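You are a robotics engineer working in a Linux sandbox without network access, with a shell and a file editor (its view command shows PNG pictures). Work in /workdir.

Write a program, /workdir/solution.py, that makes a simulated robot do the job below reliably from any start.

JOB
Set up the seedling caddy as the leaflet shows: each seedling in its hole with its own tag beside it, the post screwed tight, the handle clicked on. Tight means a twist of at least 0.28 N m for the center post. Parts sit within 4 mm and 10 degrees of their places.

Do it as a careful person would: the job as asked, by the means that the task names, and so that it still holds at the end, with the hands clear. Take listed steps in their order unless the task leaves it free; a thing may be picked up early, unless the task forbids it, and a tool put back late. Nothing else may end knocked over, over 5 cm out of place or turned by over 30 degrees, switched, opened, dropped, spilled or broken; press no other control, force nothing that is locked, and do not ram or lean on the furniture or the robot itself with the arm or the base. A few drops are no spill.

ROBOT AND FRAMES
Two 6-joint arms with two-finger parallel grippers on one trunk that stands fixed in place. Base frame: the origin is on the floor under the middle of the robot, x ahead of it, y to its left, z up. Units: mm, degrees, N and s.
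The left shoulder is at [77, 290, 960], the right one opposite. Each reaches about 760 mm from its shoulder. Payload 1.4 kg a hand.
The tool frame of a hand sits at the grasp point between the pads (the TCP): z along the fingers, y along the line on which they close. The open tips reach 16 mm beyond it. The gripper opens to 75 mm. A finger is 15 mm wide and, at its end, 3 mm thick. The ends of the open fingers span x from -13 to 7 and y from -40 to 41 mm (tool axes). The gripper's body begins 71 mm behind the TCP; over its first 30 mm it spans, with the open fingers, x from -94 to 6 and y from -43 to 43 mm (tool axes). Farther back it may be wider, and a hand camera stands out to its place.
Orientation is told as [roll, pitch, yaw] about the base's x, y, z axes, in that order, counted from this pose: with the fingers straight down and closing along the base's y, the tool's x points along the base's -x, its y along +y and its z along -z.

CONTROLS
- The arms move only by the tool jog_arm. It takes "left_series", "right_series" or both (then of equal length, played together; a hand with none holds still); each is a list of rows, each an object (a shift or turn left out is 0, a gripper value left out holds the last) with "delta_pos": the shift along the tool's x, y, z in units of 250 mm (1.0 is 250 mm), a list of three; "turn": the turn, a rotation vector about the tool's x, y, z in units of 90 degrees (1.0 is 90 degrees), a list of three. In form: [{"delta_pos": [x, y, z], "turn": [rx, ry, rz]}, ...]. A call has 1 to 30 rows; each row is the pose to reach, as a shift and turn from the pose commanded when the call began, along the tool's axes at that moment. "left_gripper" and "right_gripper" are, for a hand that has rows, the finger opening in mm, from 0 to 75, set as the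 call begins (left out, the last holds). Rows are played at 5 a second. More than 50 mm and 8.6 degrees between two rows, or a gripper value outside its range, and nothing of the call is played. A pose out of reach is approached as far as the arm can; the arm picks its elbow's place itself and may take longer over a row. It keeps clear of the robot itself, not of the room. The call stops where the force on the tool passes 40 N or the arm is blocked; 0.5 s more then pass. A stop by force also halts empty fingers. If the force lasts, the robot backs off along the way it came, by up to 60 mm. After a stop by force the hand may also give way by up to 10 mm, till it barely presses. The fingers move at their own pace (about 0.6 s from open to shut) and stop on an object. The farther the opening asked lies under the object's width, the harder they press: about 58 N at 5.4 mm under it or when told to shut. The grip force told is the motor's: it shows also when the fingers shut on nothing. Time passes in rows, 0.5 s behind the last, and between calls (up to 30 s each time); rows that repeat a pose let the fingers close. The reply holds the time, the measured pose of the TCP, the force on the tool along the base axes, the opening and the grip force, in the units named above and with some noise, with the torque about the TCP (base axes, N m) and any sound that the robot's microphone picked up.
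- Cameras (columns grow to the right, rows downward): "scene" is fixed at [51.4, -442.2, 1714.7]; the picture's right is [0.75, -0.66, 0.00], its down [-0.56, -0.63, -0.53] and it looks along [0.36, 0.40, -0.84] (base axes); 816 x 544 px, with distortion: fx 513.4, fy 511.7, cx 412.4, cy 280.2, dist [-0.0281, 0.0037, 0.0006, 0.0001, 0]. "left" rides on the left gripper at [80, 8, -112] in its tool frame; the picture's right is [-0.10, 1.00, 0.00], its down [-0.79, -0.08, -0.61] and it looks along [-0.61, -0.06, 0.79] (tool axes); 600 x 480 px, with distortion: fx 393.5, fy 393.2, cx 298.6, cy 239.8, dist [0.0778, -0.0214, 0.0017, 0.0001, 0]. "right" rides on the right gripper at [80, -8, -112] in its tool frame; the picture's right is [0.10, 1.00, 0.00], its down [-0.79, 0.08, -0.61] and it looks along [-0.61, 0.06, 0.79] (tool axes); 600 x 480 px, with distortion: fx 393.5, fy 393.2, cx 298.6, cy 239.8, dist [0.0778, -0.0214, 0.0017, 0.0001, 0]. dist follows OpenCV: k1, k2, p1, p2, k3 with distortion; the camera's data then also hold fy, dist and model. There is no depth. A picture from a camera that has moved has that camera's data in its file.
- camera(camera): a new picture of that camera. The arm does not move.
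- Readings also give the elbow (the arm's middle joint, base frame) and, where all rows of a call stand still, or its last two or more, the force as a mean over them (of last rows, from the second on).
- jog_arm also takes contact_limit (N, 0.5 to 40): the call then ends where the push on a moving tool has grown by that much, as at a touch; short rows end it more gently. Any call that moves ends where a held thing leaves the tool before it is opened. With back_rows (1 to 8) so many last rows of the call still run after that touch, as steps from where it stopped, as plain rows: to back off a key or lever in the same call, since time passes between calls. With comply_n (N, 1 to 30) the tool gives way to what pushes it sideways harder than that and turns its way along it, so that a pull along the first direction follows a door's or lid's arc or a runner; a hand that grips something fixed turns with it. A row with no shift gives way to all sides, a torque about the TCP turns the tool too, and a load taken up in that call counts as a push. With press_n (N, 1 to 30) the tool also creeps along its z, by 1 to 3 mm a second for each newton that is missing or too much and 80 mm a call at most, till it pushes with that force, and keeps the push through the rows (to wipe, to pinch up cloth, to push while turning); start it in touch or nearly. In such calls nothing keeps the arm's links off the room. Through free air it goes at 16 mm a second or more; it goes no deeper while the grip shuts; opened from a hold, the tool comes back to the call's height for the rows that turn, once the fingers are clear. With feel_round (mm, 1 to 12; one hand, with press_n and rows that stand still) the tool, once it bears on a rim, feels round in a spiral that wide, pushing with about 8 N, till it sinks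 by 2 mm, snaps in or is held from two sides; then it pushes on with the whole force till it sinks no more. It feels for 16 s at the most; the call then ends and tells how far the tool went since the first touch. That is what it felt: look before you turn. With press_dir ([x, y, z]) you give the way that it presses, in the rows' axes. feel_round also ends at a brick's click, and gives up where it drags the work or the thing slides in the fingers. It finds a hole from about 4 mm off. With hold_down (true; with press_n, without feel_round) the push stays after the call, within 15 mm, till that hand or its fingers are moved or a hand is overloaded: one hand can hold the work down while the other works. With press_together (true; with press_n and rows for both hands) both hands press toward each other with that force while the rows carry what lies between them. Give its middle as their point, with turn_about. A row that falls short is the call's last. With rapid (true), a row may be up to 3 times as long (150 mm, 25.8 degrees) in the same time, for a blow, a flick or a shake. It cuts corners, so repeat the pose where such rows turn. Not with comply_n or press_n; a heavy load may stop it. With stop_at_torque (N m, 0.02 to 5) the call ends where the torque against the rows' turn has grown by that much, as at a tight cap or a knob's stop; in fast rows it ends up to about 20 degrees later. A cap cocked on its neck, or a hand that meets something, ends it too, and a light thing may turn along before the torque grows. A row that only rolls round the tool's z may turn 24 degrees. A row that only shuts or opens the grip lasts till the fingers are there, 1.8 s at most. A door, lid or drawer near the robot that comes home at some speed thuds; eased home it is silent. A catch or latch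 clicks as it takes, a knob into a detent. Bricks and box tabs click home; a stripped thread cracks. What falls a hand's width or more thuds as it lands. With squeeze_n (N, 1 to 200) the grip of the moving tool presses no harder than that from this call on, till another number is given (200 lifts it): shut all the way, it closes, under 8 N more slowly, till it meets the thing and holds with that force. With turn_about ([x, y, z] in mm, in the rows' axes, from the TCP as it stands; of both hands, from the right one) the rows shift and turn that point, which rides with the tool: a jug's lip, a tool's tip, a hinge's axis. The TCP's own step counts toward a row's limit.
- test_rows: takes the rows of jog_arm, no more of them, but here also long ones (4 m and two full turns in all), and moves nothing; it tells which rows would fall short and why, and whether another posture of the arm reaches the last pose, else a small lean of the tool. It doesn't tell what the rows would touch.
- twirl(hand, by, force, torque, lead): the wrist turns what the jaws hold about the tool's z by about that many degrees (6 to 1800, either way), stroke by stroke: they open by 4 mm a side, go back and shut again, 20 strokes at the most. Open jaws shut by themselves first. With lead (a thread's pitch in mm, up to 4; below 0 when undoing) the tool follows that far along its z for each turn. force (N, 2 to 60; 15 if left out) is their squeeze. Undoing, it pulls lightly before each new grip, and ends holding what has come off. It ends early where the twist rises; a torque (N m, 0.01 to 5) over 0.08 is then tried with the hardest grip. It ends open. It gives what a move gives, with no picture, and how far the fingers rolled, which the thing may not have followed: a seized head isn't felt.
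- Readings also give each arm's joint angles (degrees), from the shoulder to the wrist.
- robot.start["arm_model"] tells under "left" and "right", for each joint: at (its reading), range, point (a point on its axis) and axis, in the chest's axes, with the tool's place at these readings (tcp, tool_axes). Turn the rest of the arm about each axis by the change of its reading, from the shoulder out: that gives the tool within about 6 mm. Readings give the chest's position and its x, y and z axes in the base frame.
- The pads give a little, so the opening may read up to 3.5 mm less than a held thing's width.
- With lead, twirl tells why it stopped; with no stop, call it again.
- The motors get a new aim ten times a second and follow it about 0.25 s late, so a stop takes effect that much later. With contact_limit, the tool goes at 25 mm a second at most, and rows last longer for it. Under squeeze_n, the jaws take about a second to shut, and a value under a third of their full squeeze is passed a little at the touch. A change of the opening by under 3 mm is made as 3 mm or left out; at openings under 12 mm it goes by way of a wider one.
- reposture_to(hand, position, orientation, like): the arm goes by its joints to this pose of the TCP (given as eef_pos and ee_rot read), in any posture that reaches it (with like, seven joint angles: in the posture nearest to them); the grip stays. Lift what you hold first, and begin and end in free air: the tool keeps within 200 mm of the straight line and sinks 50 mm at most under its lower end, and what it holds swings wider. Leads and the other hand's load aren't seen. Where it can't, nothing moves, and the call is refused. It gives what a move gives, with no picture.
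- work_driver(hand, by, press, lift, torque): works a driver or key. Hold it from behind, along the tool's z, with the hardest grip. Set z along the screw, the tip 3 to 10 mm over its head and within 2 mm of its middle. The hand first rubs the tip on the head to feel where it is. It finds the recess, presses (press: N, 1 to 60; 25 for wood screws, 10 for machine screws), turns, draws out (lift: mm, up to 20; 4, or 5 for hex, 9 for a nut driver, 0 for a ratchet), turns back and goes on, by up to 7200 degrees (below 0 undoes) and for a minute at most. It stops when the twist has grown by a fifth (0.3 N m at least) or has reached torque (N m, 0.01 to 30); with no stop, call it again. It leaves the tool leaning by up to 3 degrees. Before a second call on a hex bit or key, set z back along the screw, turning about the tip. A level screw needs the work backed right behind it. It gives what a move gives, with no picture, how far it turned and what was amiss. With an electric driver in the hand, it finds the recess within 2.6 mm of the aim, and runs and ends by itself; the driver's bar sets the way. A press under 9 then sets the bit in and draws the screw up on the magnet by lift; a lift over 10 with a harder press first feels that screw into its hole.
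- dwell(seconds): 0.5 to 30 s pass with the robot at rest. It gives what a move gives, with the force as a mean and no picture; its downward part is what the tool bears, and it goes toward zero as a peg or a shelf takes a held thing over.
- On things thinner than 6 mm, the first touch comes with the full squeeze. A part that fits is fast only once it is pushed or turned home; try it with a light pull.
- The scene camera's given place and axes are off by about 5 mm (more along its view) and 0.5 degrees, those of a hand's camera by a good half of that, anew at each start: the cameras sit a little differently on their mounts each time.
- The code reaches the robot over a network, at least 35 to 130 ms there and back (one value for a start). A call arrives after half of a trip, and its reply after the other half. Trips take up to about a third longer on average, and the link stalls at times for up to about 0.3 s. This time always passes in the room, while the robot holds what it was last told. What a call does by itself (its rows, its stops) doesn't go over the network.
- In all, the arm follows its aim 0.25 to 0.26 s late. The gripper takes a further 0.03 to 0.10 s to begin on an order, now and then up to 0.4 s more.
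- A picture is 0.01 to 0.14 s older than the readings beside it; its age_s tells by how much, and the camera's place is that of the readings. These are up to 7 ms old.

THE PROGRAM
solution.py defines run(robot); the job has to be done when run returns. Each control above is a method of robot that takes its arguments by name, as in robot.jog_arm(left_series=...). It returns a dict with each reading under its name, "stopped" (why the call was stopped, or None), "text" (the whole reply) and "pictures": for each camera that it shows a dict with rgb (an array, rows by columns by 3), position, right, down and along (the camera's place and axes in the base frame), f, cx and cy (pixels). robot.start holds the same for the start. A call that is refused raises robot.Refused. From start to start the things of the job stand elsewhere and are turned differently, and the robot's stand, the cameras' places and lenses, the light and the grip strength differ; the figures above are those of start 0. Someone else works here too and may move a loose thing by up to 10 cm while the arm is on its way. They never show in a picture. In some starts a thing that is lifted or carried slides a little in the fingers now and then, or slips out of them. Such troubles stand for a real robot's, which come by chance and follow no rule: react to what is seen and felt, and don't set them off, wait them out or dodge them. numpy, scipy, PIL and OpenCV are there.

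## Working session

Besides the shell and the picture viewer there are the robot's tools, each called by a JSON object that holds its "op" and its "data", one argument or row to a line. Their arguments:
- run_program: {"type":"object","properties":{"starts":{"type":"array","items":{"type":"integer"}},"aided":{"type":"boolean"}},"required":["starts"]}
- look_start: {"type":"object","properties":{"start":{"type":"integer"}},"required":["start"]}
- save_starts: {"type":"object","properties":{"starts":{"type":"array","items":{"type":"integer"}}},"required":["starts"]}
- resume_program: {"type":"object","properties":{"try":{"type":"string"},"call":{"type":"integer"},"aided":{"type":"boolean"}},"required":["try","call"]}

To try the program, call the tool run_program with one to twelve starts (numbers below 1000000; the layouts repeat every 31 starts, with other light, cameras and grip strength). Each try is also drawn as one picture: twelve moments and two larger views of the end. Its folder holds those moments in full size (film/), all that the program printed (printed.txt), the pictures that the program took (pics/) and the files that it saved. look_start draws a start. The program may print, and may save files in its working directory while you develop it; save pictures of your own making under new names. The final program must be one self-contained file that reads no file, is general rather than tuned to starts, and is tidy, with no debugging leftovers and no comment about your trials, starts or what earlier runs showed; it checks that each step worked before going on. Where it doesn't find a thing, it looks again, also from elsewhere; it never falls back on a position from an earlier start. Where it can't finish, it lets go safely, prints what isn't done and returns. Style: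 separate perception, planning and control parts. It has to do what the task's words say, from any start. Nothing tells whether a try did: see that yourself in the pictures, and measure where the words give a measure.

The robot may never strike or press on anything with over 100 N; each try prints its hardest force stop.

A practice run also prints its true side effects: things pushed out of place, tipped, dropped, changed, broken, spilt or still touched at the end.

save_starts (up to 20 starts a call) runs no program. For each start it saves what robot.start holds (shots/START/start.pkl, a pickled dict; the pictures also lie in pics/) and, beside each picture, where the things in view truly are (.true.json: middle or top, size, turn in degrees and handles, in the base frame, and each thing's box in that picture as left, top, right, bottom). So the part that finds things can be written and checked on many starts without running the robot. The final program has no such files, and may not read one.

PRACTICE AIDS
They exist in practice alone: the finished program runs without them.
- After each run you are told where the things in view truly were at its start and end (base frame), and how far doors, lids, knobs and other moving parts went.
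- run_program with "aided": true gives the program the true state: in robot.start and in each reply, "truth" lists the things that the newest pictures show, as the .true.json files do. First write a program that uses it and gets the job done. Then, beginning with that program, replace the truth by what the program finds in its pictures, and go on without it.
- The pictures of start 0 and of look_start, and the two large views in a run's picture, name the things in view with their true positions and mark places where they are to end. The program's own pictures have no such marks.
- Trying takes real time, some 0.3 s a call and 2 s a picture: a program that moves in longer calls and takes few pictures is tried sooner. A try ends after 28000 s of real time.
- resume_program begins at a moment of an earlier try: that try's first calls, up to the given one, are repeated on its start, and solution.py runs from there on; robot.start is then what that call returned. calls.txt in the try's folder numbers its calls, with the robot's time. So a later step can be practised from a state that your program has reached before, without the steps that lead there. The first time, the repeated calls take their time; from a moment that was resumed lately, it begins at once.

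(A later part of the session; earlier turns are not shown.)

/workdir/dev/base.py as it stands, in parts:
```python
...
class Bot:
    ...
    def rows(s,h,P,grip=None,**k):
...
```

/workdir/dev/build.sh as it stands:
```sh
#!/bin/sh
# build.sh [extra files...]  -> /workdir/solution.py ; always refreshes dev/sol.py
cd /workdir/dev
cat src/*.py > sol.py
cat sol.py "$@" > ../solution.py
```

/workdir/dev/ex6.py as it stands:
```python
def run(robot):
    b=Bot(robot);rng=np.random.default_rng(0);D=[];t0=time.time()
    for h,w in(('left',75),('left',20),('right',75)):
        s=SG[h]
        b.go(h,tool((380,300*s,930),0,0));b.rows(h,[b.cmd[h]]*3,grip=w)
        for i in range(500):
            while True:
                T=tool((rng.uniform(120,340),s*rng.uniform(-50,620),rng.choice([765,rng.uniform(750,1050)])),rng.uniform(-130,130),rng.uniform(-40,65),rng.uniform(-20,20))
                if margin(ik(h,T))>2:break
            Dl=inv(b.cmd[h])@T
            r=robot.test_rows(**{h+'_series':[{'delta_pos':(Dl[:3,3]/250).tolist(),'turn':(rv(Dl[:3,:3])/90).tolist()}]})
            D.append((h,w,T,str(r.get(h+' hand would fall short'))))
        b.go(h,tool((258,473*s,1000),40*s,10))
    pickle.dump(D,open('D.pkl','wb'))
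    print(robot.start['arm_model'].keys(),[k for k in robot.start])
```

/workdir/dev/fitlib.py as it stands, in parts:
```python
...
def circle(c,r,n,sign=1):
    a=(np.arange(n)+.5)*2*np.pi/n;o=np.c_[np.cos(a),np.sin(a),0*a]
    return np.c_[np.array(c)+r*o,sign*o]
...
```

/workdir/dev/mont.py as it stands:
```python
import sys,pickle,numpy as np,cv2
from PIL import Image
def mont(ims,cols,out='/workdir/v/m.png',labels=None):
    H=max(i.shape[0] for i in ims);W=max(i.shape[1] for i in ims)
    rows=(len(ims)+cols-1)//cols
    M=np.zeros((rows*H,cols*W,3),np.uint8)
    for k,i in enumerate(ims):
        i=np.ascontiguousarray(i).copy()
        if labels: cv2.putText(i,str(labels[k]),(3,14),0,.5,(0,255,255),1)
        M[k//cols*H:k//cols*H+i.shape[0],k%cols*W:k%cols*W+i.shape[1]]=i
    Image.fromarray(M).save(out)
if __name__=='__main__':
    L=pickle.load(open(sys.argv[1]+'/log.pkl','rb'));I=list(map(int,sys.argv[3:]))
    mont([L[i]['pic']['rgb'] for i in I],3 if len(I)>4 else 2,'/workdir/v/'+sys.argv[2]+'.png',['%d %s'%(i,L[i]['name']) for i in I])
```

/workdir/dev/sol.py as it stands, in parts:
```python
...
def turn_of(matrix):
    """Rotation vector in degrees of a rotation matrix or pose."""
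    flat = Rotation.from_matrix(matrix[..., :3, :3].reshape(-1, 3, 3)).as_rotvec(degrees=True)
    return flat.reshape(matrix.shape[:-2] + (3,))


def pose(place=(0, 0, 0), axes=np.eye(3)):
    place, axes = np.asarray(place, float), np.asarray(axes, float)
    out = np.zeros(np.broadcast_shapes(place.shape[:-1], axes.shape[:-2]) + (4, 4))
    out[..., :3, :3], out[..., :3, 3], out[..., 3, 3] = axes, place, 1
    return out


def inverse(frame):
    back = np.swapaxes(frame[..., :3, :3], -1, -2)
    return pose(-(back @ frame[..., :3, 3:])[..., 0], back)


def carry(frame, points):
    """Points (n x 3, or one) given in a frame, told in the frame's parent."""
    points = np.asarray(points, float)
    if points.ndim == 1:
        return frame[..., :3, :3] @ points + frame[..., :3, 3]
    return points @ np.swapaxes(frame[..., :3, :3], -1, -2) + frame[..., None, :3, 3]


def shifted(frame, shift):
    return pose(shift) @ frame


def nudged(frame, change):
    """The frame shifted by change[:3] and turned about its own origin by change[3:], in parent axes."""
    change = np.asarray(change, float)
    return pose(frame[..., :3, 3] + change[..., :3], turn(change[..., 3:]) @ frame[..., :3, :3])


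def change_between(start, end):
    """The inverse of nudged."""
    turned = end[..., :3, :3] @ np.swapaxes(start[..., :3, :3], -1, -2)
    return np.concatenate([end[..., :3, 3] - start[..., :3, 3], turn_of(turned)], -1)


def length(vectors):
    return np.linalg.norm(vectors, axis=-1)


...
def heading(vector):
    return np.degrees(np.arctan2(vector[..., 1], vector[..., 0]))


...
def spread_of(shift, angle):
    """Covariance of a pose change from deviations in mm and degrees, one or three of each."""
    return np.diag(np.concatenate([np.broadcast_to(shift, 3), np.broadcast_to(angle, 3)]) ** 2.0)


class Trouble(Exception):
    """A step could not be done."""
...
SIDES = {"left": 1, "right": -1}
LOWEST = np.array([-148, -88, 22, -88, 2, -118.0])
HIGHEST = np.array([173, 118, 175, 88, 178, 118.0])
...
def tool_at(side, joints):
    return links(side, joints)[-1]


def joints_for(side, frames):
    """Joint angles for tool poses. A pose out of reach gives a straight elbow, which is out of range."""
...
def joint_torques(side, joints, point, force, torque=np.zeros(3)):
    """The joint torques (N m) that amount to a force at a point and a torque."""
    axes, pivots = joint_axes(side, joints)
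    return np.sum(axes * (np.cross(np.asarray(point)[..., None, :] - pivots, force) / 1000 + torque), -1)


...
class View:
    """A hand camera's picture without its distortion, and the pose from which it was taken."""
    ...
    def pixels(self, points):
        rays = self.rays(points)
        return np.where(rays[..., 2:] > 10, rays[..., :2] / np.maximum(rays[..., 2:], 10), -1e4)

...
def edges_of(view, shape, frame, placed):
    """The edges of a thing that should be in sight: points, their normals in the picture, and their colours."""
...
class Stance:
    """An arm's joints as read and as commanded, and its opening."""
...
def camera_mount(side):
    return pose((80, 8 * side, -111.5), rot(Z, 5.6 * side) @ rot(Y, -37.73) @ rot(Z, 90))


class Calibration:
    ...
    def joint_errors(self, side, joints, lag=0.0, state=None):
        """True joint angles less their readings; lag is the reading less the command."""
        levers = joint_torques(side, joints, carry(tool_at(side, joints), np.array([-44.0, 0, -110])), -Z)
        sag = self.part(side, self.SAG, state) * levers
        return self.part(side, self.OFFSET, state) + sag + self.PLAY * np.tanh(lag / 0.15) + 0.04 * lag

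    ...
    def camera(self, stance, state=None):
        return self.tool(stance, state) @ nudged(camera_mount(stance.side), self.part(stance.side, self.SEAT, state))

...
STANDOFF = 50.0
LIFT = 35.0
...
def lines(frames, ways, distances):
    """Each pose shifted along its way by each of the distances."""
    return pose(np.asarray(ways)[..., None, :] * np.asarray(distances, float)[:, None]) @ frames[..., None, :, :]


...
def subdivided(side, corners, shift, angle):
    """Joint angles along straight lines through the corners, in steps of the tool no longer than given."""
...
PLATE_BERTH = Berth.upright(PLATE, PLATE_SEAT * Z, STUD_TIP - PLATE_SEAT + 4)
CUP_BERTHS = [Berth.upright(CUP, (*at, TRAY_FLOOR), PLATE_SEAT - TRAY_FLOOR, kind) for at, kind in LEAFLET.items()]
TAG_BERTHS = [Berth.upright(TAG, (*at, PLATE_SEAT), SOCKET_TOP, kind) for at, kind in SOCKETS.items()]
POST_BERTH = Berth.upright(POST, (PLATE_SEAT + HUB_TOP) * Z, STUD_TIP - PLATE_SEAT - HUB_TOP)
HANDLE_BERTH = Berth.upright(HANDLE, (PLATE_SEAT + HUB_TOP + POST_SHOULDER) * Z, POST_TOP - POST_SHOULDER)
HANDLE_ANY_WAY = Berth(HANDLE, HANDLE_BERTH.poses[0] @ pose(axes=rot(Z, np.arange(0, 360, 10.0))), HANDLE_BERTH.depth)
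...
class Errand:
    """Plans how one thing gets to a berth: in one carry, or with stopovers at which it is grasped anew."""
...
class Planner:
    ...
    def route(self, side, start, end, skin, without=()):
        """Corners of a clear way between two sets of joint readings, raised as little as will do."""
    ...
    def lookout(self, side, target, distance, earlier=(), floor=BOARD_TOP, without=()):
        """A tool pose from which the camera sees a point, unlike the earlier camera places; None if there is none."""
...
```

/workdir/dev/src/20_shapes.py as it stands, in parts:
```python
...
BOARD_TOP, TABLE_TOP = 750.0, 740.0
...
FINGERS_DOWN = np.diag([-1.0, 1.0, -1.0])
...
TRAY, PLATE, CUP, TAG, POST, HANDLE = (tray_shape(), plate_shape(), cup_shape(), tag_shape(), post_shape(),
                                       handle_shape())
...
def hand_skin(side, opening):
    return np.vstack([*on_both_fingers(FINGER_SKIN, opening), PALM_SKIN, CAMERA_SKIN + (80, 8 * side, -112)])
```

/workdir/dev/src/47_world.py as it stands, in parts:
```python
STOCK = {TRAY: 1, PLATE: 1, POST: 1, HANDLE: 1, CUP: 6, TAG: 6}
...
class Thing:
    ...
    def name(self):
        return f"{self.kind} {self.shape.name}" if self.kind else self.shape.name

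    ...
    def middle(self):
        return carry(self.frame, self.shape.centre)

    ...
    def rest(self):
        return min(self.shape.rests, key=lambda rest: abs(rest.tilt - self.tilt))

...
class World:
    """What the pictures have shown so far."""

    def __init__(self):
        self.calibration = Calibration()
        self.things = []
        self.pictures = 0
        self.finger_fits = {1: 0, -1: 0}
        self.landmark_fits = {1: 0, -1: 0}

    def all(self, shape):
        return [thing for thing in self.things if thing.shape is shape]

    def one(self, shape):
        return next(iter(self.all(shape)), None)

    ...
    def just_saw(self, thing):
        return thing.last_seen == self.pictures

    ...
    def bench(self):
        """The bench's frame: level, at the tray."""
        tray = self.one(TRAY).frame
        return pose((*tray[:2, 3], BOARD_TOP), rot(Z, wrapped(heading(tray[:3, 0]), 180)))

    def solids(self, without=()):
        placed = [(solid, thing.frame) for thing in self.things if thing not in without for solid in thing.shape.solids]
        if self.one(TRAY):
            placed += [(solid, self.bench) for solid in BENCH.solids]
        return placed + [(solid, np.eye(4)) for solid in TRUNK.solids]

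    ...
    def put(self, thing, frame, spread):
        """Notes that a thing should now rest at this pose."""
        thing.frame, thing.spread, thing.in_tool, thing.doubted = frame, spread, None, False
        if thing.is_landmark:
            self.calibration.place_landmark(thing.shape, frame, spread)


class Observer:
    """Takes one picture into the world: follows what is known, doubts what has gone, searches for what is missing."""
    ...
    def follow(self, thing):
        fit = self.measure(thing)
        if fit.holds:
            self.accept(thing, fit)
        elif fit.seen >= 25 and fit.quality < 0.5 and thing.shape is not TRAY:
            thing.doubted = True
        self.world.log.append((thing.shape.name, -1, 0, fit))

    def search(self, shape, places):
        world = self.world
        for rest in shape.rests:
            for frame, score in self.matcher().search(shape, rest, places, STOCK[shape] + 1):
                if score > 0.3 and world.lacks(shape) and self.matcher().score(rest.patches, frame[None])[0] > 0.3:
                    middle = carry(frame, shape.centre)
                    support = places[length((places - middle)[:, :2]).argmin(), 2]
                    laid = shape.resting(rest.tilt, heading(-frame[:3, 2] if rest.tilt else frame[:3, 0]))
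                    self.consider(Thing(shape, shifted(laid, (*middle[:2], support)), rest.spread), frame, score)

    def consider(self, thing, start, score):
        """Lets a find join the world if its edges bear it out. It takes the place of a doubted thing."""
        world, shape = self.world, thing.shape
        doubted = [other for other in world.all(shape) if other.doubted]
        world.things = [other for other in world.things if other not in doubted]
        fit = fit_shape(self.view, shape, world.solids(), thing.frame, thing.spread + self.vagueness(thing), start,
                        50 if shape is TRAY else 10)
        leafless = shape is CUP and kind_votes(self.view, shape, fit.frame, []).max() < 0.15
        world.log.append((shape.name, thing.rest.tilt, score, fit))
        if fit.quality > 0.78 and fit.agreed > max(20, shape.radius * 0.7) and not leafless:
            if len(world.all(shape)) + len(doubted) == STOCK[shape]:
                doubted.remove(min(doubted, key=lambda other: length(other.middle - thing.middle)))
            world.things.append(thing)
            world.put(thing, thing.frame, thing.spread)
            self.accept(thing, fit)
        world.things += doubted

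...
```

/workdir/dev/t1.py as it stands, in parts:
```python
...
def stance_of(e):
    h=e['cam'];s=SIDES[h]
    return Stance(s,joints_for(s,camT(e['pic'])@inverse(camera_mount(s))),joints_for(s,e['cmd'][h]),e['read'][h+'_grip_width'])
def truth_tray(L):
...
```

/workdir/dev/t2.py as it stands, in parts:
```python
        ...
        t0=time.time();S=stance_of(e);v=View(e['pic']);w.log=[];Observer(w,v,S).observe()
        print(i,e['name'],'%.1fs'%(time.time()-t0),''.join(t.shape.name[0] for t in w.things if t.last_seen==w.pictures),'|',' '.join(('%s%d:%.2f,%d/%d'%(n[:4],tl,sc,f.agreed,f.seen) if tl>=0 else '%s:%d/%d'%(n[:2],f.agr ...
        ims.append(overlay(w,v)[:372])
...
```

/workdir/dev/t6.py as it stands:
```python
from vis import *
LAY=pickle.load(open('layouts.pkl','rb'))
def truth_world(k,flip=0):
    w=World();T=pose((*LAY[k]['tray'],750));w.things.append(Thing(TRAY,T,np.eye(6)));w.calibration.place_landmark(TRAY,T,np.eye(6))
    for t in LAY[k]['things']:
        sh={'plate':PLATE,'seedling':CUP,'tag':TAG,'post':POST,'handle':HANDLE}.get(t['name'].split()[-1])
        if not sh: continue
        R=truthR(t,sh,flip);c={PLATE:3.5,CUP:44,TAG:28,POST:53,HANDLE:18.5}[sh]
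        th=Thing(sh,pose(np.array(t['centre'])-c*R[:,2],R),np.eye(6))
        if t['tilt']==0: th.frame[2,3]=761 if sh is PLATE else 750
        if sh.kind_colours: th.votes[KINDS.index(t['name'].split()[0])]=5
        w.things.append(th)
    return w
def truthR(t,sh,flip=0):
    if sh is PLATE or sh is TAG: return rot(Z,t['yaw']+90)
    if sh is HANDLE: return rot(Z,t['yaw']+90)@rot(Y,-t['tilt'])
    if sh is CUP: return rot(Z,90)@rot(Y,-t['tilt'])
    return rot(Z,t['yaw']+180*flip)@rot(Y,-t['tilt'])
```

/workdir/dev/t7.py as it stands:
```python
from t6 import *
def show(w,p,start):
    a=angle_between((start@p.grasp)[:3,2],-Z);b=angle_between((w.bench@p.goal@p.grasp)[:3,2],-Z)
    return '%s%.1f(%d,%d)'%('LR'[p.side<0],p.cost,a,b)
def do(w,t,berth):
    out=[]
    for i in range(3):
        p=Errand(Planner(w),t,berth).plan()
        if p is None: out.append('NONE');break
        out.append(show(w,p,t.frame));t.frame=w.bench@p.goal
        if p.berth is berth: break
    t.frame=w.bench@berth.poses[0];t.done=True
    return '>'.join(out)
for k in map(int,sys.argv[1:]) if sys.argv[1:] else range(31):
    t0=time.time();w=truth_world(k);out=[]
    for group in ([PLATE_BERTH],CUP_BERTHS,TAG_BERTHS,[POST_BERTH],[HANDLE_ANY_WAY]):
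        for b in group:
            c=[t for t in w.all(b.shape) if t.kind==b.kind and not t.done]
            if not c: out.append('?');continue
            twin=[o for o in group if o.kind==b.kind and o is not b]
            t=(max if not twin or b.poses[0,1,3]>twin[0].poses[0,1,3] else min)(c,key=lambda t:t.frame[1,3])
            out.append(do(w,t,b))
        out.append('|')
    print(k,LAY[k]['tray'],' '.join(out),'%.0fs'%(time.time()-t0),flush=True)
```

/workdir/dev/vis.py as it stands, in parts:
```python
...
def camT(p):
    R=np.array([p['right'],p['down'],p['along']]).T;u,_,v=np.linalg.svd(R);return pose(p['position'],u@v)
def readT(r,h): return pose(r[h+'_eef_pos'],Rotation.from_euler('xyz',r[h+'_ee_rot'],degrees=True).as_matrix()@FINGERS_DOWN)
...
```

```bash
cd /workdir/dev; (timeout 570 python3 t7.py $(seq 0 2 30) > /tmp/a.txt 2>&1 &  timeout 570 python3 t7.py $(seq 1 2 30) > /tmp/b.txt 2>&1; wait; cat /tmp/a.txt /tmp/b.txt | sort -n | sed -E 's/ [LR][0-2]\.[0-9]\([0-9]+,[0-9]+\)/ ./g')
```

```text
0 (514, 80) . | . . . . . . | . R3.9(9,9)>L0.8(29,29) . . . . | L4.8(14,85) | L3.4(18,85) | 2s
1 (514, 80) . | R4.2(50,50) . R4.0(34,59) . . . | . R3.9(9,9)>L0.8(29,29) . . . . | . | L3.4(18,85) | 2s
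2 (564, 80) . | R4.8(34,34)>L0.6(24,24) . . . . . | . R5.5(14,14)>L2.3(39,39) NONE . . . | . | L6.7(10,10)>L3.4(18,85) | 5s
3 (464, 30) . | . . . . . . | . . R4.2(24,24) . . . | . | L6.9(12,10)>L3.4(18,85) | 3s
4 (414, 80) . | . . . . . . | . R3.1(0,0)>L0.1(9,9) R3.3(0,0)>L0.3(19,19) . . . | . | L3.4(18,85) | 3s
5 (514, 130) . | R3.6(24,24)>L0.1(9,9) . R4.7(24,59) . . . | . R3.9(14,14)>L0.7(29,29) R4.2(14,14)>L1.0(34,34) . . . | L4.3(15,85) | L3.4(18,85) | 4s
6 (414, 180) . | . . . . . . | . L4.8(24,24) . . . . | . | L3.4(18,85) | 3s
7 (564, -20) . | . . R7.6(24,24)>R1.4(40,39) . . . | NONE NONE . . . . | . | L3.5(14,89) | 4s
8 (464, 80) . | . . R4.8(24,59) . . . | . R3.3(4,4)>L0.3(19,19) R3.8(4,4)>L0.7(29,29) . . . | L3.3(27,59) | L3.4(18,85) | 3s
9 (514, 80) . | . . . . . . | . R3.9(9,9)>L0.8(29,29) . . . . | L3.4(11,75) | L3.4(18,85) | 2s
10 (414, 80) . | . . . . . . | . R3.1(0,0)>L0.1(9,9) R3.3(0,0)>L0.3(19,19) . . . | . | L4.2(21,85) | 3s
11 (464, 80) . | . . . . . . | . R3.3(4,4)>L0.3(19,19) R3.8(4,4)>L0.7(29,29) . . . | . | L3.4(18,85) | 2s
12 (564, 30) . | R3.3(50,50) . . . . . | . NONE NONE ? . . | . | L3.4(18,85) | 2s
13 (464, 30) . | . . . . . . | . . R4.2(24,24) . . . | . | L3.4(18,85) | 2s
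14 (464, 180) . | . . . . . . | . . L4.8(24,24) . . . | L7.9(10,22)>L1.5(42,45) | . | 4s
15 (464, 130) . | R3.0(50,50) . . . . . | . R3.3(9,9)>L0.2(14,14) R3.6(9,9)>L0.5(24,24) . . . | L3.8(22,70) | L3.4(18,85) | 2s
16 (464, -20) . | . . . . . . | R3.5(0,0)>L0.5(24,24) . . . . . | L5.5(29,85) | L3.4(18,85) | 3s
17 (514, 30) . | . . . . . . | . . . ? . . | . | L3.4(18,85) | 2s
18 (514, 180) . | L3.1(59,59) . . . . . | . R4.1(24,24)>L0.5(24,24) . . . . | . | ? | 2s
19 (514, 80) . | . . . . . . | . R3.9(9,9)>L0.8(29,29) . . . . | . | L6.7(10,10)>L3.4(18,85) | 3s
20 (514, 80) . | . . . . . . | . R3.9(9,9)>L0.8(29,29) . . . . | . | L3.4(18,85) | 2s
21 (414, 30) . | . . . . . . | . R4.2(24,24) . . . . | ? | L3.4(18,85) | 2s
22 (514, -20) . | . . . . . . | R4.0(0,0)>L1.0(34,34) . . . . . | L3.4(2,89) | L3.4(18,85) | 2s
23 (514, 130) . | L4.2(59,59) . . . . . | . R3.9(14,14)>L0.7(29,29) R4.2(14,14)>L1.0(34,34) . . . | . | L3.4(18,85) | 2s
24 (564, 80) . | R4.5(34,34)>L0.6(24,24) . R8.6(29,29)>R3.8(24,59) . . . | . R5.5(14,14)>L2.3(39,39) NONE . . . | . | . | 6s
25 (514, 130) . | . . . . . ? | . R3.9(14,14)>L0.7(29,29) R3.0(50,50) . . . | L5.1(0,12)>L1.5(42,45) | L6.6(12,10)>L3.4(18,85) | 4s
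26 (464, 180) . | . . . . . . | . . L4.8(24,24) . . . | . | L3.4(18,85) | 2s
27 (514, 30) . | . . R3.4(37,54) . . . | . R4.5(4,4)>L1.4(34,34) . . . . | L5.7(15,27)>L1.6(36,50) | L3.4(18,85) | 3s
28 (464, 30) . | . . R4.5(14,14)>R1.4(40,39) . . . | . . R4.2(24,24) . . . | L6.8(15,85) | L3.4(18,85) | 5s
29 (514, 180) . | . . . . . . | . R4.1(24,24)>L0.5(24,24) . . . . | L4.4(12,85) | L3.4(18,85) | 2s
30 (464, 80) . | . . R3.1(28,55) . . . | . R3.3(4,4)>L0.3(19,19) R3.8(4,4)>L0.7(29,29) . . . | L4.5(1,1)>L1.5(42,45) | L3.2(16,85) | 3s
```

```bash
cd /workdir/dev; cat > src/60_control.py <<'E'


# ---------------------------------------------------------------------------------------------------
# Control: the joints are springs with friction, so commands lead the wanted readings and shake them loose
# ---------------------------------------------------------------------------------------------------

class Arm:
    FRICTION = np.array([0.25, 1.0, 0.6, 0.8, 0.45, 0.45])
    STIFFNESS = np.radians([80, 75, 80, 14, 13, 13])
    DITHER = np.array([0.3, 1.3, -0.9, 1.1, 0.6, 0.7])
    ROWS = 30

    def __init__(self, robot, hand, calibration):
        self.robot, self.hand, self.side, self.calibration = robot, hand, SIDES[hand], calibration
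        self.reply = robot.start
        self.command, self.command_known = self.read, False
        self.droop = np.zeros(6)

    def reading(self, name):
        return self.reply[f"{self.hand}_{name}"]

    @property
    def read(self):
        axes = Rotation.from_euler("xyz", self.reading("ee_rot"), degrees=True).as_matrix() @ FINGERS_DOWN
        return joints_for(self.side, pose(self.reading("eef_pos"), axes))

    @property
    def opening(self):
        return self.reading("grip_width")

    @property
    def tool(self):
        return self.calibration.tool(Stance(self.side, self.read, self.command, self.opening))

    def readings_for(self, tools):
        return np.clip(self.calibration.readings_for(self.side, tools), LOWEST - 3, HIGHEST)

    def take_picture(self):
        picture = self.robot.camera(camera=self.hand)["pictures"][self.hand]
        axes = Rotation.from_matrix(np.column_stack([picture[name] for name in ("right", "down", "along")])).as_matrix()
        read = joints_for(self.side, pose(picture["position"], axes) @ inverse(camera_mount(self.side)))
        return View(picture), Stance(self.side, read, self.command, self.opening)

    def reset_command(self):
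        """Commands the present pose outright. Rows count from the command, which is unknown after a stop."""
        self.command = self.read
        self.reply = self.robot.reposture_to(hand=self.hand, position=self.reading("eef_pos"), orientation=self.reading("ee_rot"),
                                             like=self.reading("joint angles"))
        self.command_known = True

    def play(self, commands, opening=None, **options):
        """Plays joint commands as rows."""
        commands = np.clip(commands, LOWEST - 6, HIGHEST + 1)
        if opening is not None:
            options[f"{self.hand}_gripper"] = float(np.clip(opening, 0, 75))
        for first in range(0, len(commands), self.ROWS):
            chunk = commands[first:first + self.ROWS]
            steps = inverse(tool_at(self.side, self.command)) @ tool_at(self.side, chunk)
            options[f"{self.hand}_series"] = [{"delta_pos": (step[:3, 3] / 250).tolist(), "turn": (turn_of(step) / 90).tolist()}
                                              for step in steps]
            self.reply, self.command = self.robot.jog_arm(**options), chunk[-1]
            if self.reply["stopped"]:
                self.command, self.command_known = self.read, False
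                raise Trouble(f"the {self.hand} arm stopped: {self.reply['stopped']}")

    def follow(self, legs, extra=0.0):
        """Passes through runs of joint readings, leading each joint by its friction and pausing between the runs."""
        commands = [self.command[None]]
        for leg in legs:
            if len(leg) > 1:
                lead = self.FRICTION * np.tanh(np.gradient(leg, axis=0) * (len(leg) - 1) / 0.5)
                commands += [leg + self.droop + extra + 0.9 * lead]
        commands += [commands[-1][-1:]]
        self.play(self.playable(np.vstack(commands))[1:])

    def playable(self, commands):
        """The commands, with more of them where a row would be too long."""
        pieces = [subdivided(self.side, pair, 45, 7.5)[1:] for pair in np.stack([commands[:-1], commands[1:]], 1)]
        return np.vstack([commands[:1], *(piece if len(piece) else end[None] for piece, end in zip(pieces, commands[1:]))])

    def travel(self, corners):
        if not self.command_known:
            self.reset_command()
        self.follow([subdivided(self.side, pair, 32, 6) for pair in np.stack([corners[:-1], corners[1:]], 1)])

    def slide(self, *tools, step=7.0, extra=0.0):
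        """Moves the tool along straight lines."""
        legs = []
        for start, end in zip((self.tool, *tools), tools):
            change = change_between(start, end)
            count = int(np.ceil(max(length(change[:3]) / step, length(change[3:]) / 4)))
            legs.append(self.readings_for(nudged(start, np.linspace(0, 1, count + 1)[:, None] * change)))
        self.follow(legs, extra)

    def shake(self, commands, strengths):
        """Plays each command with a swing of the dither, to and fro by turns."""
        swings = np.outer(strengths * (-1) ** np.arange(len(strengths)), self.DITHER)
        self.play(self.playable(np.vstack([self.command, np.repeat(commands + swings, 2, 0)]))[1:])

    def settle(self, tool, tolerance=1.0, point=np.zeros(3), tries=3):
        """Brings a point that rides with the tool to its place, within the tolerance if it can."""
        wanted = self.readings_for(tool)
        for _ in range(tries):
            self.shake(wanted + self.droop, np.append(np.linspace(1, 0.3, 10), 0))
            self.droop = np.clip(self.droop + 0.5 * (wanted - self.read), -self.FRICTION, self.FRICTION)
            if length((carry(self.tool, point) - carry(tool, point)) * (1, 1, 0.5)) < tolerance:
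                break

    def effort(self, point, force=np.zeros(3), torque=np.zeros(3)):
        """How far the joints must be commanded beyond their readings to exert a force at a point and a torque."""
        return joint_torques(self.side, self.read + self.calibration.joint_errors(self.side, self.read), point, force, torque) / self.STIFFNESS

    def set_fingers(self, opening, squeeze=200.0):
        """Opens or shuts the fingers, and waits till they rest."""
        self.play(np.tile(self.command, (5, 1)), opening, squeeze_n=squeeze)
        for _ in range(6):
            before = self.opening
            if abs(before - opening) < 3:
                break
            self.play(np.tile(self.command, (3, 1)))
            if abs(self.opening - before) < 0.4:
                break


class Worker:
    """Looks, fetches and sets down, with one arm at a time."""

    def __init__(self, robot):
        self.world = World()
        self.planner = Planner(self.world)
        self.arms = {side: Arm(robot, hand, self.world.calibration) for hand, side in SIDES.items()}
        self.arm = self.arms[1]
        self.held = None

    def look(self):
        view, stance = self.arm.take_picture()
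        Observer(self.world, view, stance).observe()
        return view.eye

    def use(self, side):
        if side != self.arm.side:
            self.park()
            self.arm = self.arms[side]

    def park(self):
        self.travel(self.planner.park(self.arm.side))

    def travel(self, joints):
        skin = hand_skin(self.arm.side, self.arm.opening)
        if self.held:
            skin = np.vstack([skin, carry(self.held.in_tool, self.held.shape.skin)])
        self.arm.travel(self.planner.route(self.arm.side, self.arm.read, joints, skin, [self.held]))

    def go(self, tool):
        self.travel(self.arm.readings_for(tool))

    def view(self, target, distance, earlier, without=()):
        """Looks at a point with the arm in use, from somewhere new. Returns whether it could."""
        floor = BOARD_TOP + 140 * any(map(self.world.lacks, STOCK))
        tool = self.planner.lookout(self.arm.side, target, distance, earlier, floor, without)
        if tool is not None:
            self.go(tool)
            earlier.append(self.look())
        return tool is not None

    def approach(self, thing, berth):
        """Brings the open hand before a thing and looks at it there, till the plan suits what is seen."""
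        for _ in range(4):
            plan, planned = Errand(self.planner, thing, berth).plan(), inverse(self.world.bench) @ thing.frame
            if plan is None:
                raise Trouble(f"there is no way to bring the {thing.name} to its place")
            self.use(plan.side)
            self.arm.set_fingers(thing.shape.width + 2 * thing.shape.gap)
            self.go(shifted(thing.frame @ plan.grasp, STANDOFF * plan.way_in))
            self.look()
            if not self.world.just_saw(thing):
                thing.doubted = True
                raise Trouble(f"the {thing.name} is not where it was")
            change = change_between(self.world.bench @ planned, thing.frame)
            if length(change[:3]) < 6 and length(change[3:]) < 6:
                return plan
        raise Trouble(f"the {thing.name} is not seen in one place")

    def take(self, thing, plan):
        arm, shape, tool = self.arm, thing.shape, thing.frame @ plan.grasp
        arm.slide(shifted(tool, 30 * plan.way_in))
        arm.settle(shifted(tool, 30 * plan.way_in), 2.5)
        arm.slide(tool)
        arm.settle(tool, 1.2)
        in_tool = inverse(arm.tool) @ thing.frame
        arm.set_fingers(0, shape.squeeze)
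        if abs(arm.opening + 1.5 - shape.width) > 4:
            arm.set_fingers(shape.width + 2 * shape.gap)
            arm.slide(shifted(tool, STANDOFF * plan.way_in))
            thing.doubted = True
            raise Trouble(f"the fingers missed the {thing.name}")
        thing.in_tool, thing.spread, thing.done = inverse(plan.grasp), spread_of((2.5, 0.5, 2.5), (1.5, 6, 1.5)), False
        self.held = thing
        arm.slide(shifted(tool, LIFT * Z))
        self.look()

    def hover(self, plan, height):
        """The tool pose that holds the thing so high over its goal."""
        return shifted(self.world.bench @ plan.goal, height * Z) @ inverse(self.held.in_tool)

    def release(self, plan):
        thing, arm = self.held, self.arm
        arm.set_fingers(thing.shape.width + 2 * thing.shape.gap)
        self.world.put(thing, self.world.bench @ plan.goal, spread_of((2, 2, 2), 3))
        self.held = None
        arm.slide(shifted(arm.tool, STANDOFF * plan.way_out))
        self.look()
E
cat > src/70_job.py <<'E'


# ---------------------------------------------------------------------------------------------------
# The job
# ---------------------------------------------------------------------------------------------------

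class Job(Worker):
    def survey(self):
        """Finds the tray, calibrates each arm on it, and looks over each arm's side of the bench."""
        for side in (-1, 1):
            self.arms[side].reset_command()
            self.arm = self.arms[side]
            self.park()
        for x, y in ((480, 80), (480, -80), (480, 240), (400, 80), (600, 80)):
            if not self.world.one(TRAY):
                self.view(np.array([x, y, BOARD_TOP]), 430, [])
        if not self.world.one(TRAY):
            raise Trouble("the tray is not in sight")
        for side in (1, -1):
            self.use(side)
            earlier = []
            for distance in (380, 300, 340, 290):
                self.view(carry(self.world.bench, 30 * Z), distance, earlier, self.world.all(TRAY))
            for x, y in ((30, 320), (-140, 270)) if side > 0 else ((50, -300), (-130, -270)):
                self.view(carry(self.world.bench, np.array([x, y, 20])), 320, [], self.world.things)
E
python3 - <<'E'
s=open('src/47_world.py').read()
s=s.replace("        self.world.log.append((thing.shape.name, -1, 0, fit))\n","").replace("        world.log.append((shape.name, thing.rest.tilt, score, fit))\n","")
s=s.replace("self.consider(Thing(shape, shifted(laid, (*middle[:2], support)), rest.spread), frame, score)","self.consider(Thing(shape, shifted(laid, (*middle[:2], support)), rest.spread), frame)").replace("def consider(self, thing, start, score)","def consider(self, thing, start)")
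open('src/47_world.py','w').write(s)
E
cat > dbg.py <<'E'


# ---- dev only ----
import pickle, time, io, base64, zlib, os
np.set_printoptions(precision=2,suppress=True,linewidth=190)
SHAPES={s.name:s for s in (TRAY,PLATE,CUP,TAG,POST,HANDLE)}
BERTHS=[PLATE_BERTH,*CUP_BERTHS,*TAG_BERTHS,POST_BERTH,HANDLE_BERTH,HANDLE_ANY_WAY]
CLASSES={c.__name__:c for c in list(globals().values()) if isinstance(c,type) and c.__module__==__name__}
class DBG: robot=None;calls=0;truth=None;pics=0;t0=time.time();job=None;quiet=False;fits=[];log=[]
class Pk(pickle.Pickler):
    def persistent_id(s,o):
        if isinstance(o,Shape): return ('s',o.name)
        if o is DBG.robot: return ('r',)
        if isinstance(o,type) and o.__name__ in CLASSES: return ('c',o.__name__)
        for i,b in enumerate(BERTHS):
            if o is b: return ('b',i)
class Up(pickle.Unpickler):
    def persistent_load(s,p): return SHAPES[p[1]] if p[0]=='s' else DBG.robot if p[0]=='r' else BERTHS[p[1]] if p[0]=='b' else CLASSES[p[1]]
def dumps(o):
    f=io.BytesIO();Pk(f).dump(o);return f.getvalue()
def mark(name,*extra):
    open('mark_%s.pkl'%name,'wb').write(dumps((DBG.calls,DBG.job,extra)));print('MARK',name,'call',DBG.calls)
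def restore(robot,blob):
    DBG.robot=Spy(robot);DBG.calls,DBG.job,extra=Up(io.BytesIO(zlib.decompress(base64.b64decode(blob)))).load();return (DBG.job,*extra)
class Spy:
    def __init__(s,r): s.r=r;s.Refused=r.Refused;s.start={k:v for k,v in r.start.items() if k not in('pictures','truth')}
    def __getattr__(s,n):
        def f(**k):
            r=getattr(s.r,n)(**k);DBG.calls+=1;DBG.last=r
            if n=='camera': DBG.truth=r.get('truth');DBG.pic=r['pictures'][k['camera']];return r
            DBG.clock=r.get('clock')
            snd={k:v for k,v in r.items() if 'sound' in k or 'heard' in k}
            if r.get('stopped') or snd: print('   !',DBG.calls,r.get('stopped'),snd)
            return {k:v for k,v in r.items() if k not in('pictures','truth')}
        return f
def true_err(w,t):
    T=DBG.truth or [];b=[x for x in T if 'board' in x['name']]
    if b: DBG.board=np.array(b[0]['centre'],float)
    c=[x for x in T if t.shape.name in x['name']]
    if not c or not hasattr(DBG,'board'): return ''
    m=carry(inverse(w.bench)@t.frame,{CUP:44*Z,PLATE:3.5*Z}.get(t.shape,t.shape.centre))
    o=np.array([DBG.board[0]+20,DBG.board[1],750]);x=min(c,key=lambda x:length(x['centre']-o-m))
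    return 'true %s yaw %s tilt %s err %s'%(x['centre']-o,x.get('yaw'),x.get('tilt'),m-(x['centre']-o))
def tell(t,tag=''):
    w=DBG.job.world;f=inverse(w.bench)@t.frame
    print('  ',tag,t.name,'seen' if w.just_saw(t) else 'UNSEEN',f[:3,3],'yaw %.1f tilt %.1f'%(heading(f[:3,0]),t.tilt),true_err(w,t))
def overlay(w,v):
    im=np.clip(v.rgb,0,255).astype(np.uint8).copy();im=cv2.resize(im,None,fx=2,fy=2,interpolation=cv2.INTER_CUBIC)
    for t in w.things:
        for u in v.pixels(edges_of(v,t.shape,t.frame,w.solids([t]))[0]): cv2.circle(im,tuple(np.round((u+.5)*2-.5).astype(int).tolist()),1,(0,255,255) if w.just_saw(t) else (255,0,0),-1)
    return im
_measure=Observer.measure
def measure(s,t,*a,**k):
    f=_measure(s,t,*a,**k);DBG.fits.append((t,f));return f
Observer.measure=measure
_observe=Observer.observe
def observe(s):
    w=s.world;DBG.fits=[];t0=time.time()
    if DBG.keep: open('obs_%03d.pkl'%(w.pictures+1),'wb').write(dumps((w,DBG.pic,s.stance,DBG.truth)))
    _observe(s)
    print(' pic %d c%d %s %.1fs'%(w.pictures,DBG.calls,'LR'[s.stance.side<0],time.time()-t0),len(w.things),''.join(t.shape.name[:2].title() for t in w.things if w.just_saw(t)),'|',' '.join('%s:%d/%d'%(t.shape.name[:2],f.agreed,f.seen) for t,f in DBG.fits if f.seen>12 and (f.quality<.7 or t.in_tool is not None or t.is_landmark)),'DOUBT '+','.join(t.name for t in w.things if t.doubted) if any(t.doubted for t in w.things) else '')
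    cv2.imwrite('ov_%03d.jpg'%w.pictures,overlay(w,s.view)[:760,:,::-1],[1,85])
DBG.keep=True
Observer.observe=observe
def begin(robot):
    DBG.robot=Spy(robot);DBG.job=Job(DBG.robot);return DBG.job
def off(arm,tool,point=np.zeros(3)): return np.r_[carry(arm.tool,point)-carry(tool,point),change_between(tool,arm.tool)[3:]]
E
cat > e1.py <<'E'
def run(robot):
    j=begin(robot);j.survey();w=j.world
    for t in w.things[1:]: tell(t)
    mark('survey')
    t=w.one(PLATE);p=j.approach(t,PLATE_BERTH);tell(t)
    j.take(t,p);tell(t);print(j.arm.opening,j.arm.droop,change_between(inverse(p.grasp),t.in_tool))
    j.go(j.hover(p,55));j.look();tell(t)
    for i in range(3):
        j.arm.settle(j.hover(p,42),.5,tries=1);print(off(j.arm,j.hover(p,42)),j.arm.droop)
    j.look();tell(t)
    mark('plate',p);print(DBG.last['text'],DBG.clock,time.time()-DBG.t0)
E
./build.sh dbg.py e1.py
```

```text
(no output)
```

{"op": "run_program", "data": {
  "starts": [4],
  "aided": true
}}

```text
start 4: the program ran to its end; ended at 140 s after 52 calls; force stops 0; side effects: caddy plate is still touched; picture: runs/011_start4/film.png
truly, at the start (base frame, mm): cup plate middle [488.0, 419.0, 764.0], turned 6.0 degrees; collard seedling middle [499.0, -111.0, 794.0], turned -100.0 degrees; collard tag middle [309.0, -280.0, 778.0], turned -90.0 degrees; kohlrabi seedling middle [382.0, -105.0, 794.0], turned -21.0 degrees; kohlrabi tag middle [259.0, -280.0, 778.0], turned -90.0 degrees; mustard seedling middle [499.0, -195.0, 795.0], turned -88.0 degrees; mustard tag middle [259.0, -110.0, 778.0], turned -90.0 degrees; mustard seedling middle [419.0, -290.0, 795.0], turned 4.0 degrees; mustard tag middle [309.0, -195.0, 778.0], turned -90.0 degrees; collard seedling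 middle [368.0, -200.0, 794.0], turned 48.0 degrees; collard tag middle [309.0, -110.0, 778.0], turned -90.0 degrees; kohlrabi seedling middle [532.0, -335.0, 794.0], turned -149.0 degrees; kohlrabi tag middle [259.0, -195.0, 778.0], turned -90.0 degrees; center post middle [277.0, 354.0, 762.0], turned 149.0 degrees; carry handle middle [255.0, 457.0, 761.0], turned 141.0 degrees; caddy board middle [394.0, 80.0, 754.0], turned -90.0 degrees
truly, at the end (base frame, mm): cup plate middle [415.0, 81.0, 822.0], turned -90.0 degrees; collard seedling middle [499.0, -111.0, 794.0], turned -100.0 degrees; kohlrabi seedling middle [382.0, -105.0, 794.0], turned -21.0 degrees; mustard seedling middle [499.0, -195.0, 795.0], turned -88.0 degrees; mustard seedling middle [419.0, -290.0, 795.0], turned 4.0 degrees; collard seedling middle [368.0, -200.0, 794.0], turned 48.0 degrees; collard tag middle [309.0, -110.0, 778.0], turned -90.0 degrees; kohlrabi seedling middle [532.0, -335.0, 794.0], turned -149.0 degrees; center post middle [277.0, 354.0, 762.0], turned 149.0 degrees; carry handle middle [255.0, 457.0, 761.0], turned 141.0 degrees; green drip tray middle [414.0, 80.0, 780.0], turned -90.0 degrees; caddy board middle [394.0, 80.0, 754.0], turned -90.0 degrees; leaflet middle [703.0, 0.0, 873.0], turned -88.0 degrees; dosing cup middle [604.0, -680.0, 925.0], turned -90.0 degrees; lock ring middle [604.0, -680.0, 899.0], turned -90.0 degrees; red tray middle [614.0, -490.0, 752.0], turned -90.0 degrees
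 -0.06]
    collard seedling seen [ -45.67 -280.09    0.56] yaw -8.2 tilt 0.1 true [ -46. -280.   44.] yaw 48.0 tilt 0 err [ 0.32 -0.05  0.56]
    mustard seedling UNSEEN [  86.62 -275.83    0.92] yaw -9.0 tilt 0.7 true [  85. -275.   45.] yaw -88.0 tilt 0 err [ 1.51 -1.33 -0.08]
    plate UNSEEN [ 74.1  339.27  10.74] yaw 95.9 tilt 0.2 true [ 74. 339.  14.] yaw 6.0 tilt 0 err [0.09 0.26 0.24]
    post UNSEEN [-182.59  302.3     7.58] yaw 170.6 tilt 86.0 true [-137.  274.   12.] yaw 149.0 tilt 87 err [-0.34  0.96 -0.72]
    handle UNSEEN [-170.87  366.27   15.23] yaw 52.6 tilt 104.4 true [-159.  377.   11.] yaw 141.0 tilt 104 err [-0.44  3.05 -0.35]
    kohlrabi tag seen [-156.74 -361.42   -0.8 ] yaw -179.9 tilt 2.9 true [-155. -360.   28.] yaw -90.0 tilt 0 err [-0.42 -0.98 -0.84]
    collard tag seen [-102.58 -189.76   -0.17] yaw -0.3 tilt 1.9 true [-105. -190.   28.] yaw -90.0 tilt 0 err [ 1.49  0.17 -0.18]
    collard tag seen [-102.11 -360.66   -0.22] yaw 0.6 tilt 1.9 true [-105. -360.   28.] yaw -90.0 tilt 0 err [ 1.95 -0.6  -0.23]
    kohlrabi tag seen [-157.65 -275.27   -0.21] yaw 0.1 tilt 3.3 true [-155. -275.   28.] yaw -90.0 tilt 0 err [-1.03 -0.34 -0.26]
    tag seen [-102.23 -361.08   -0.36] yaw 0.7 tilt 2.0 true [-105. -360.   28.] yaw -90.0 tilt 0 err [ 1.9  -0.68 -0.38]
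    mustard tag UNSEEN [-104.93 -276.04   -0.61] yaw -179.6 tilt 1.5 true [-105. -275.   28.] yaw -90.0 tilt 0 err [ 0.81 -1.03 -0.62]
MARK survey call 32
 pic 14 c37 L 0.1s 15 Pl | pl:269/271 DOUBT mustard tag
    plate seen [ 74.02 339.09  10.82] yaw 95.9 tilt 0.1 true [ 74. 339.  14.] yaw 6.0 tilt 0 err [0.02 0.08 0.32]
 pic 15 c46 L 0.1s 15 Pl | pl:188/196 DOUBT mustard tag
    plate seen [ 73.67 338.37  42.62] yaw 95.9 tilt 0.5 true [ 74. 339.  46.] yaw 6.0 tilt 0 err [-0.29 -0.63  0.12]
23.2 [-0.03 -0.2  -0.07 -0.02 -0.07 -0.01] [-0.01 -0.06 -1.22  0.02  0.05 -0.08]
 pic 16 c48 L 0.1s 15 SePl | pl:186/195 DOUBT mustard tag
    plate seen [ 2.94 -0.36 80.71] yaw 0.4 tilt 0.2 true [ 2. -1. 84.] yaw -90.0 tilt 0 err [0.95 0.65 0.21]
[ 0.18  1.11 -2.9   0.13  0.26  0.12] [ 0.01 -0.38 -0.08  0.04 -0.06  0.  ]
[-0.14 -0.01 -1.5   0.15  0.04  0.07] [-0.   -0.45 -0.11  0.09 -0.09 -0.05]
[ 1.13  1.39 -3.06  0.16 -0.17  0.02] [ 0.03 -0.52 -0.27  0.38 -0.17  0.  ]
 pic 17 c52 L 0.1s 15 SePl | pl:190/196 DOUBT mustard tag
    plate seen [ 1.77  1.61 68.08] yaw 0.1 tilt 0.3 true [ 1.  1. 72.] yaw -90.0 tilt 0 err [ 0.76  0.6  -0.42]
MARK plate call 52
taken 139.8 117.41148400306702
```

```bash
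cd /workdir; head -22 runs/011_start4/printed.txt | cut -c1-200; cat > dev/ov.py <<'E'
import sys,cv2
from mont import mont
d=sys.argv[1];I=list(map(int,sys.argv[2:]))
import glob
d=glob.glob('/workdir/runs/%s*'%d)[0]
ims=[cv2.imread('%s/ov_%03d.jpg'%(d,i))[...,::-1] for i in I]
if len(I)>1: ims=[cv2.resize(i,None,fx=.62 if len(I)<=4 else .45,fy=.62 if len(I)<=4 else .45,interpolation=cv2.INTER_AREA) for i in ims]
mont(ims,1 if len(I)==1 else 2 if len(I)<=4 else 3,labels=I)
E
python3 dev/ov.py 011 12 13 16 17; cat runs/011_start4/calls.txt | cut -c1-100 | sed -n 30,56p
```

```text
 pic 1 c6 L 0.1s 1 Tr |  
 pic 2 c8 L 0.3s 1 Tr | tr:146/151 
 pic 3 c10 L 0.4s 2 TrSe | tr:166/170 
 pic 4 c12 L 1.3s 6 TrSeSeSeSeSe | tr:156/156 
 pic 5 c14 L 0.2s 6 TrSe | tr:171/172 
 pic 6 c16 L 0.3s 8 PlPo |  
 pic 7 c18 L 0.2s 9 PlPoHa | pl:182/182 
 pic 8 c21 R 0.2s 9 TrSePlPoHa | tr:172/188 pl:238/288 
 pic 9 c23 R 0.5s 9 TrSe | tr:143/146 
 pic 10 c25 R 0.6s 9 TrPlPoHa | tr:165/165 pl:229/299 
 pic 11 c27 R 0.2s 9 TrSeSePl | tr:165/172 pl:133/138 
 pic 12 c29 R 0.6s 11 SeSeSeSeTaTa |  
 pic 13 c32 R 0.5s 15 TrSeSeTaTaTaTaTa | tr:37/37 ta:9/28 DOUBT mustard tag
    kohlrabi seedling seen [ -31.36 -185.63    1.73] yaw 3.2 tilt 0.7 true [ -32. -185.   44.] yaw -21.0 tilt 0 err [ 0.1  -0.54  1.72]
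    collard seedling UNSEEN [  84.86 -189.67    0.46] yaw -3.1 tilt 0.3 true [  85. -191.   44.] yaw -100.0 tilt 0 err [-0.33  1.41  0.46]
    mustard seedling UNSEEN [   6.93 -370.53    0.94] yaw -10.4 tilt 0.4 true [   5. -370.   45.] yaw 4.0 tilt 0 err [ 2.04 -0.82 -0.06]
    collard seedling seen [ -45.67 -280.09    0.56] yaw -8.2 tilt 0.1 true [ -46. -280.   44.] yaw 48.0 tilt 0 err [ 0.32 -0.05  0.56]
    mustard seedling UNSEEN [  86.62 -275.83    0.92] yaw -9.0 tilt 0.7 true [  85. -275.   45.] yaw -88.0 tilt 0 err [ 1.51 -1.33 -0.08]
    plate UNSEEN [ 74.1  339.27  10.74] yaw 95.9 tilt 0.2 true [ 74. 339.  14.] yaw 6.0 tilt 0 err [0.09 0.26 0.24]
    post UNSEEN [-182.59  302.3     7.58] yaw 170.6 tilt 86.0 true [-137.  274.   12.] yaw 149.0 tilt 87 err [-0.34  0.96 -0.72]
    handle UNSEEN [-170.87  366.27   15.23] yaw 52.6 tilt 104.4 true [-159.  377.   11.] yaw 141.0 tilt 104 err [-0.44  3.05 -0.35]
    kohlrabi tag seen [-156.74 -361.42   -0.8 ] yaw -179.9 tilt 2.9 true [-155. -360.   28.] yaw -90.0 tilt 0 err [-0.42 -0.98 -0.84]
30 77.3 s jog_arm
31 81.1 s jog_arm
32 81.2 s camera
33 88.8 s jog_arm
34 90.1 s jog_arm
35 91.9 s jog_arm
36 95.1 s jog_arm
37 95.1 s camera
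38 96.9 s jog_arm
39 101.9 s jog_arm
40 103.9 s jog_arm
41 108.9 s jog_arm
42 113.8 s jog_arm
43 115.6 s jog_arm
44 116.8 s jog_arm
45 119.0 s jog_arm
46 119.1 s camera
47 124.5 s jog_arm
48 124.6 s camera
49 129.8 s jog_arm
50 134.8 s jog_arm
51 139.8 s jog_arm
52 139.8 s camera
```

View /workdir/v/m.png

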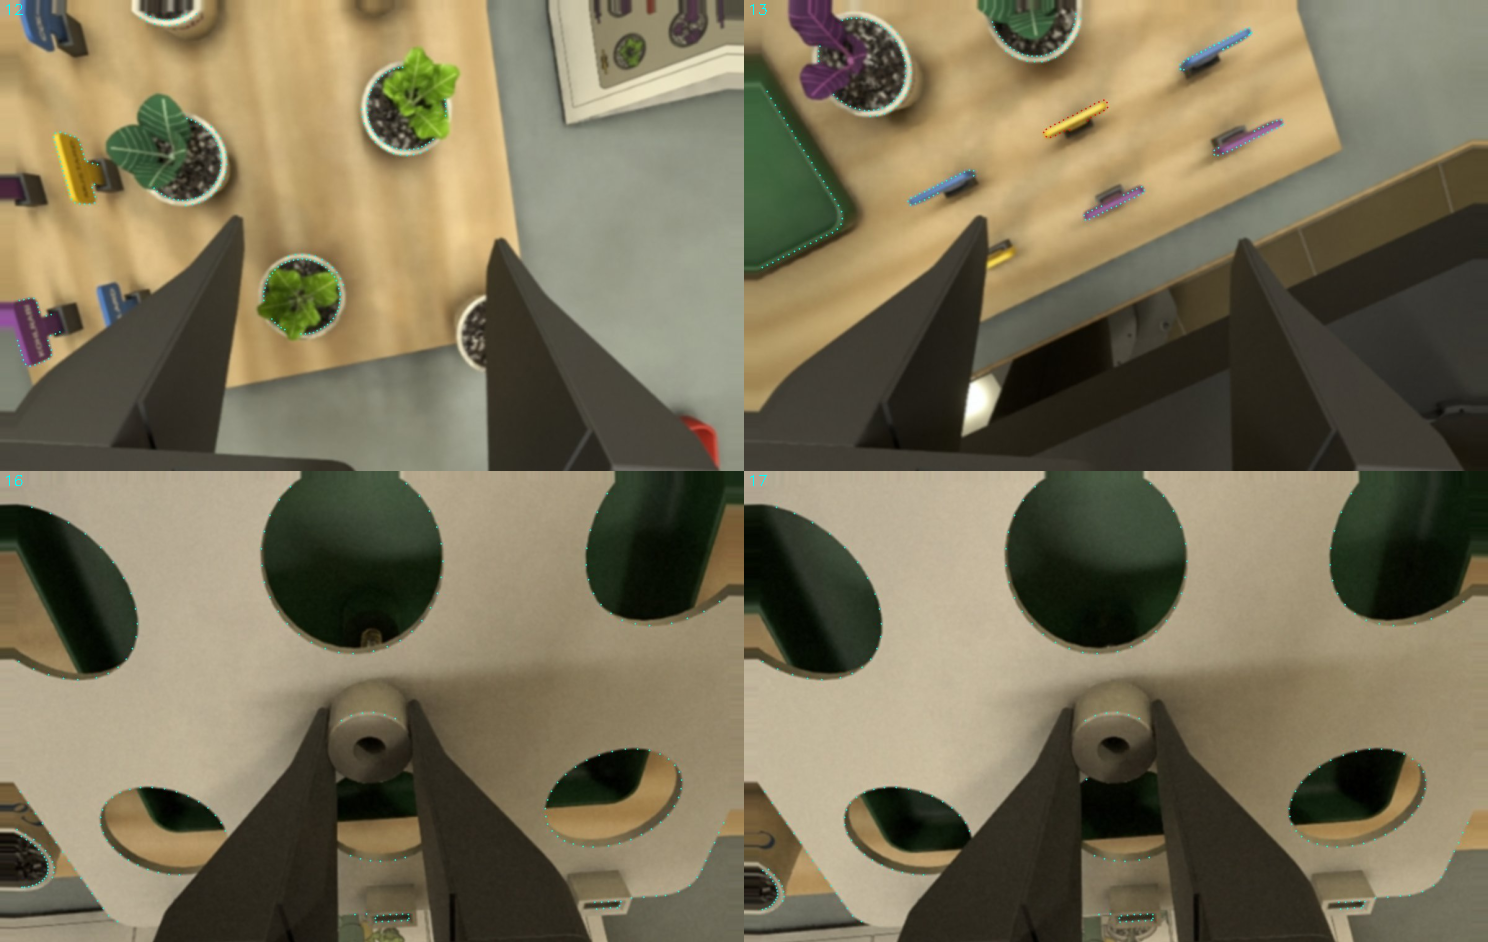

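```bash
cd /workdir/dev; cat > res.sh <<'E'
#!/bin/sh
# res.sh RUN MARK exp.py
cd /workdir/dev
python3 - "$1" "$2" <<'P' > /tmp/blob.py
import sys,glob,zlib,base64
f=glob.glob('/workdir/runs/%s*/mark_%s.pkl'%(sys.argv[1],sys.argv[2]))[0]
print('BLOB=%r'%base64.b64encode(zlib.compress(open(f,'rb').read())).decode())
P
shift; shift
./build.sh dbg.py /tmp/blob.py "$@"
grep -h MARK /workdir/runs/*/printed.txt | tail -0
E
chmod +x res.sh; cat > e2.py <<'E'
def run(robot):
    j,p=restore(robot,BLOB);w=j.world;a=j.arm;t=j.held;d=p.berth.depth
    tip=carry(t.in_tool,-4*Z);a.droop*=0
    rng=np.random.default_rng(0)
    for i in range(24):
        o=np.r_[rng.uniform(-3,3,2),0]*(i>1)
        a.slide(shifted(j.hover(p,d+5),o));u=off(a,j.hover(p,d),tip)
        a.slide(shifted(j.hover(p,d-7),o),step=4);v=off(a,j.hover(p,d),tip)
        print(o[:2],'up',u[:3],'down',v[:3],a.reading('contact_force'))
E
./res.sh 011 plate e2.py
```

```text
(no output)
```

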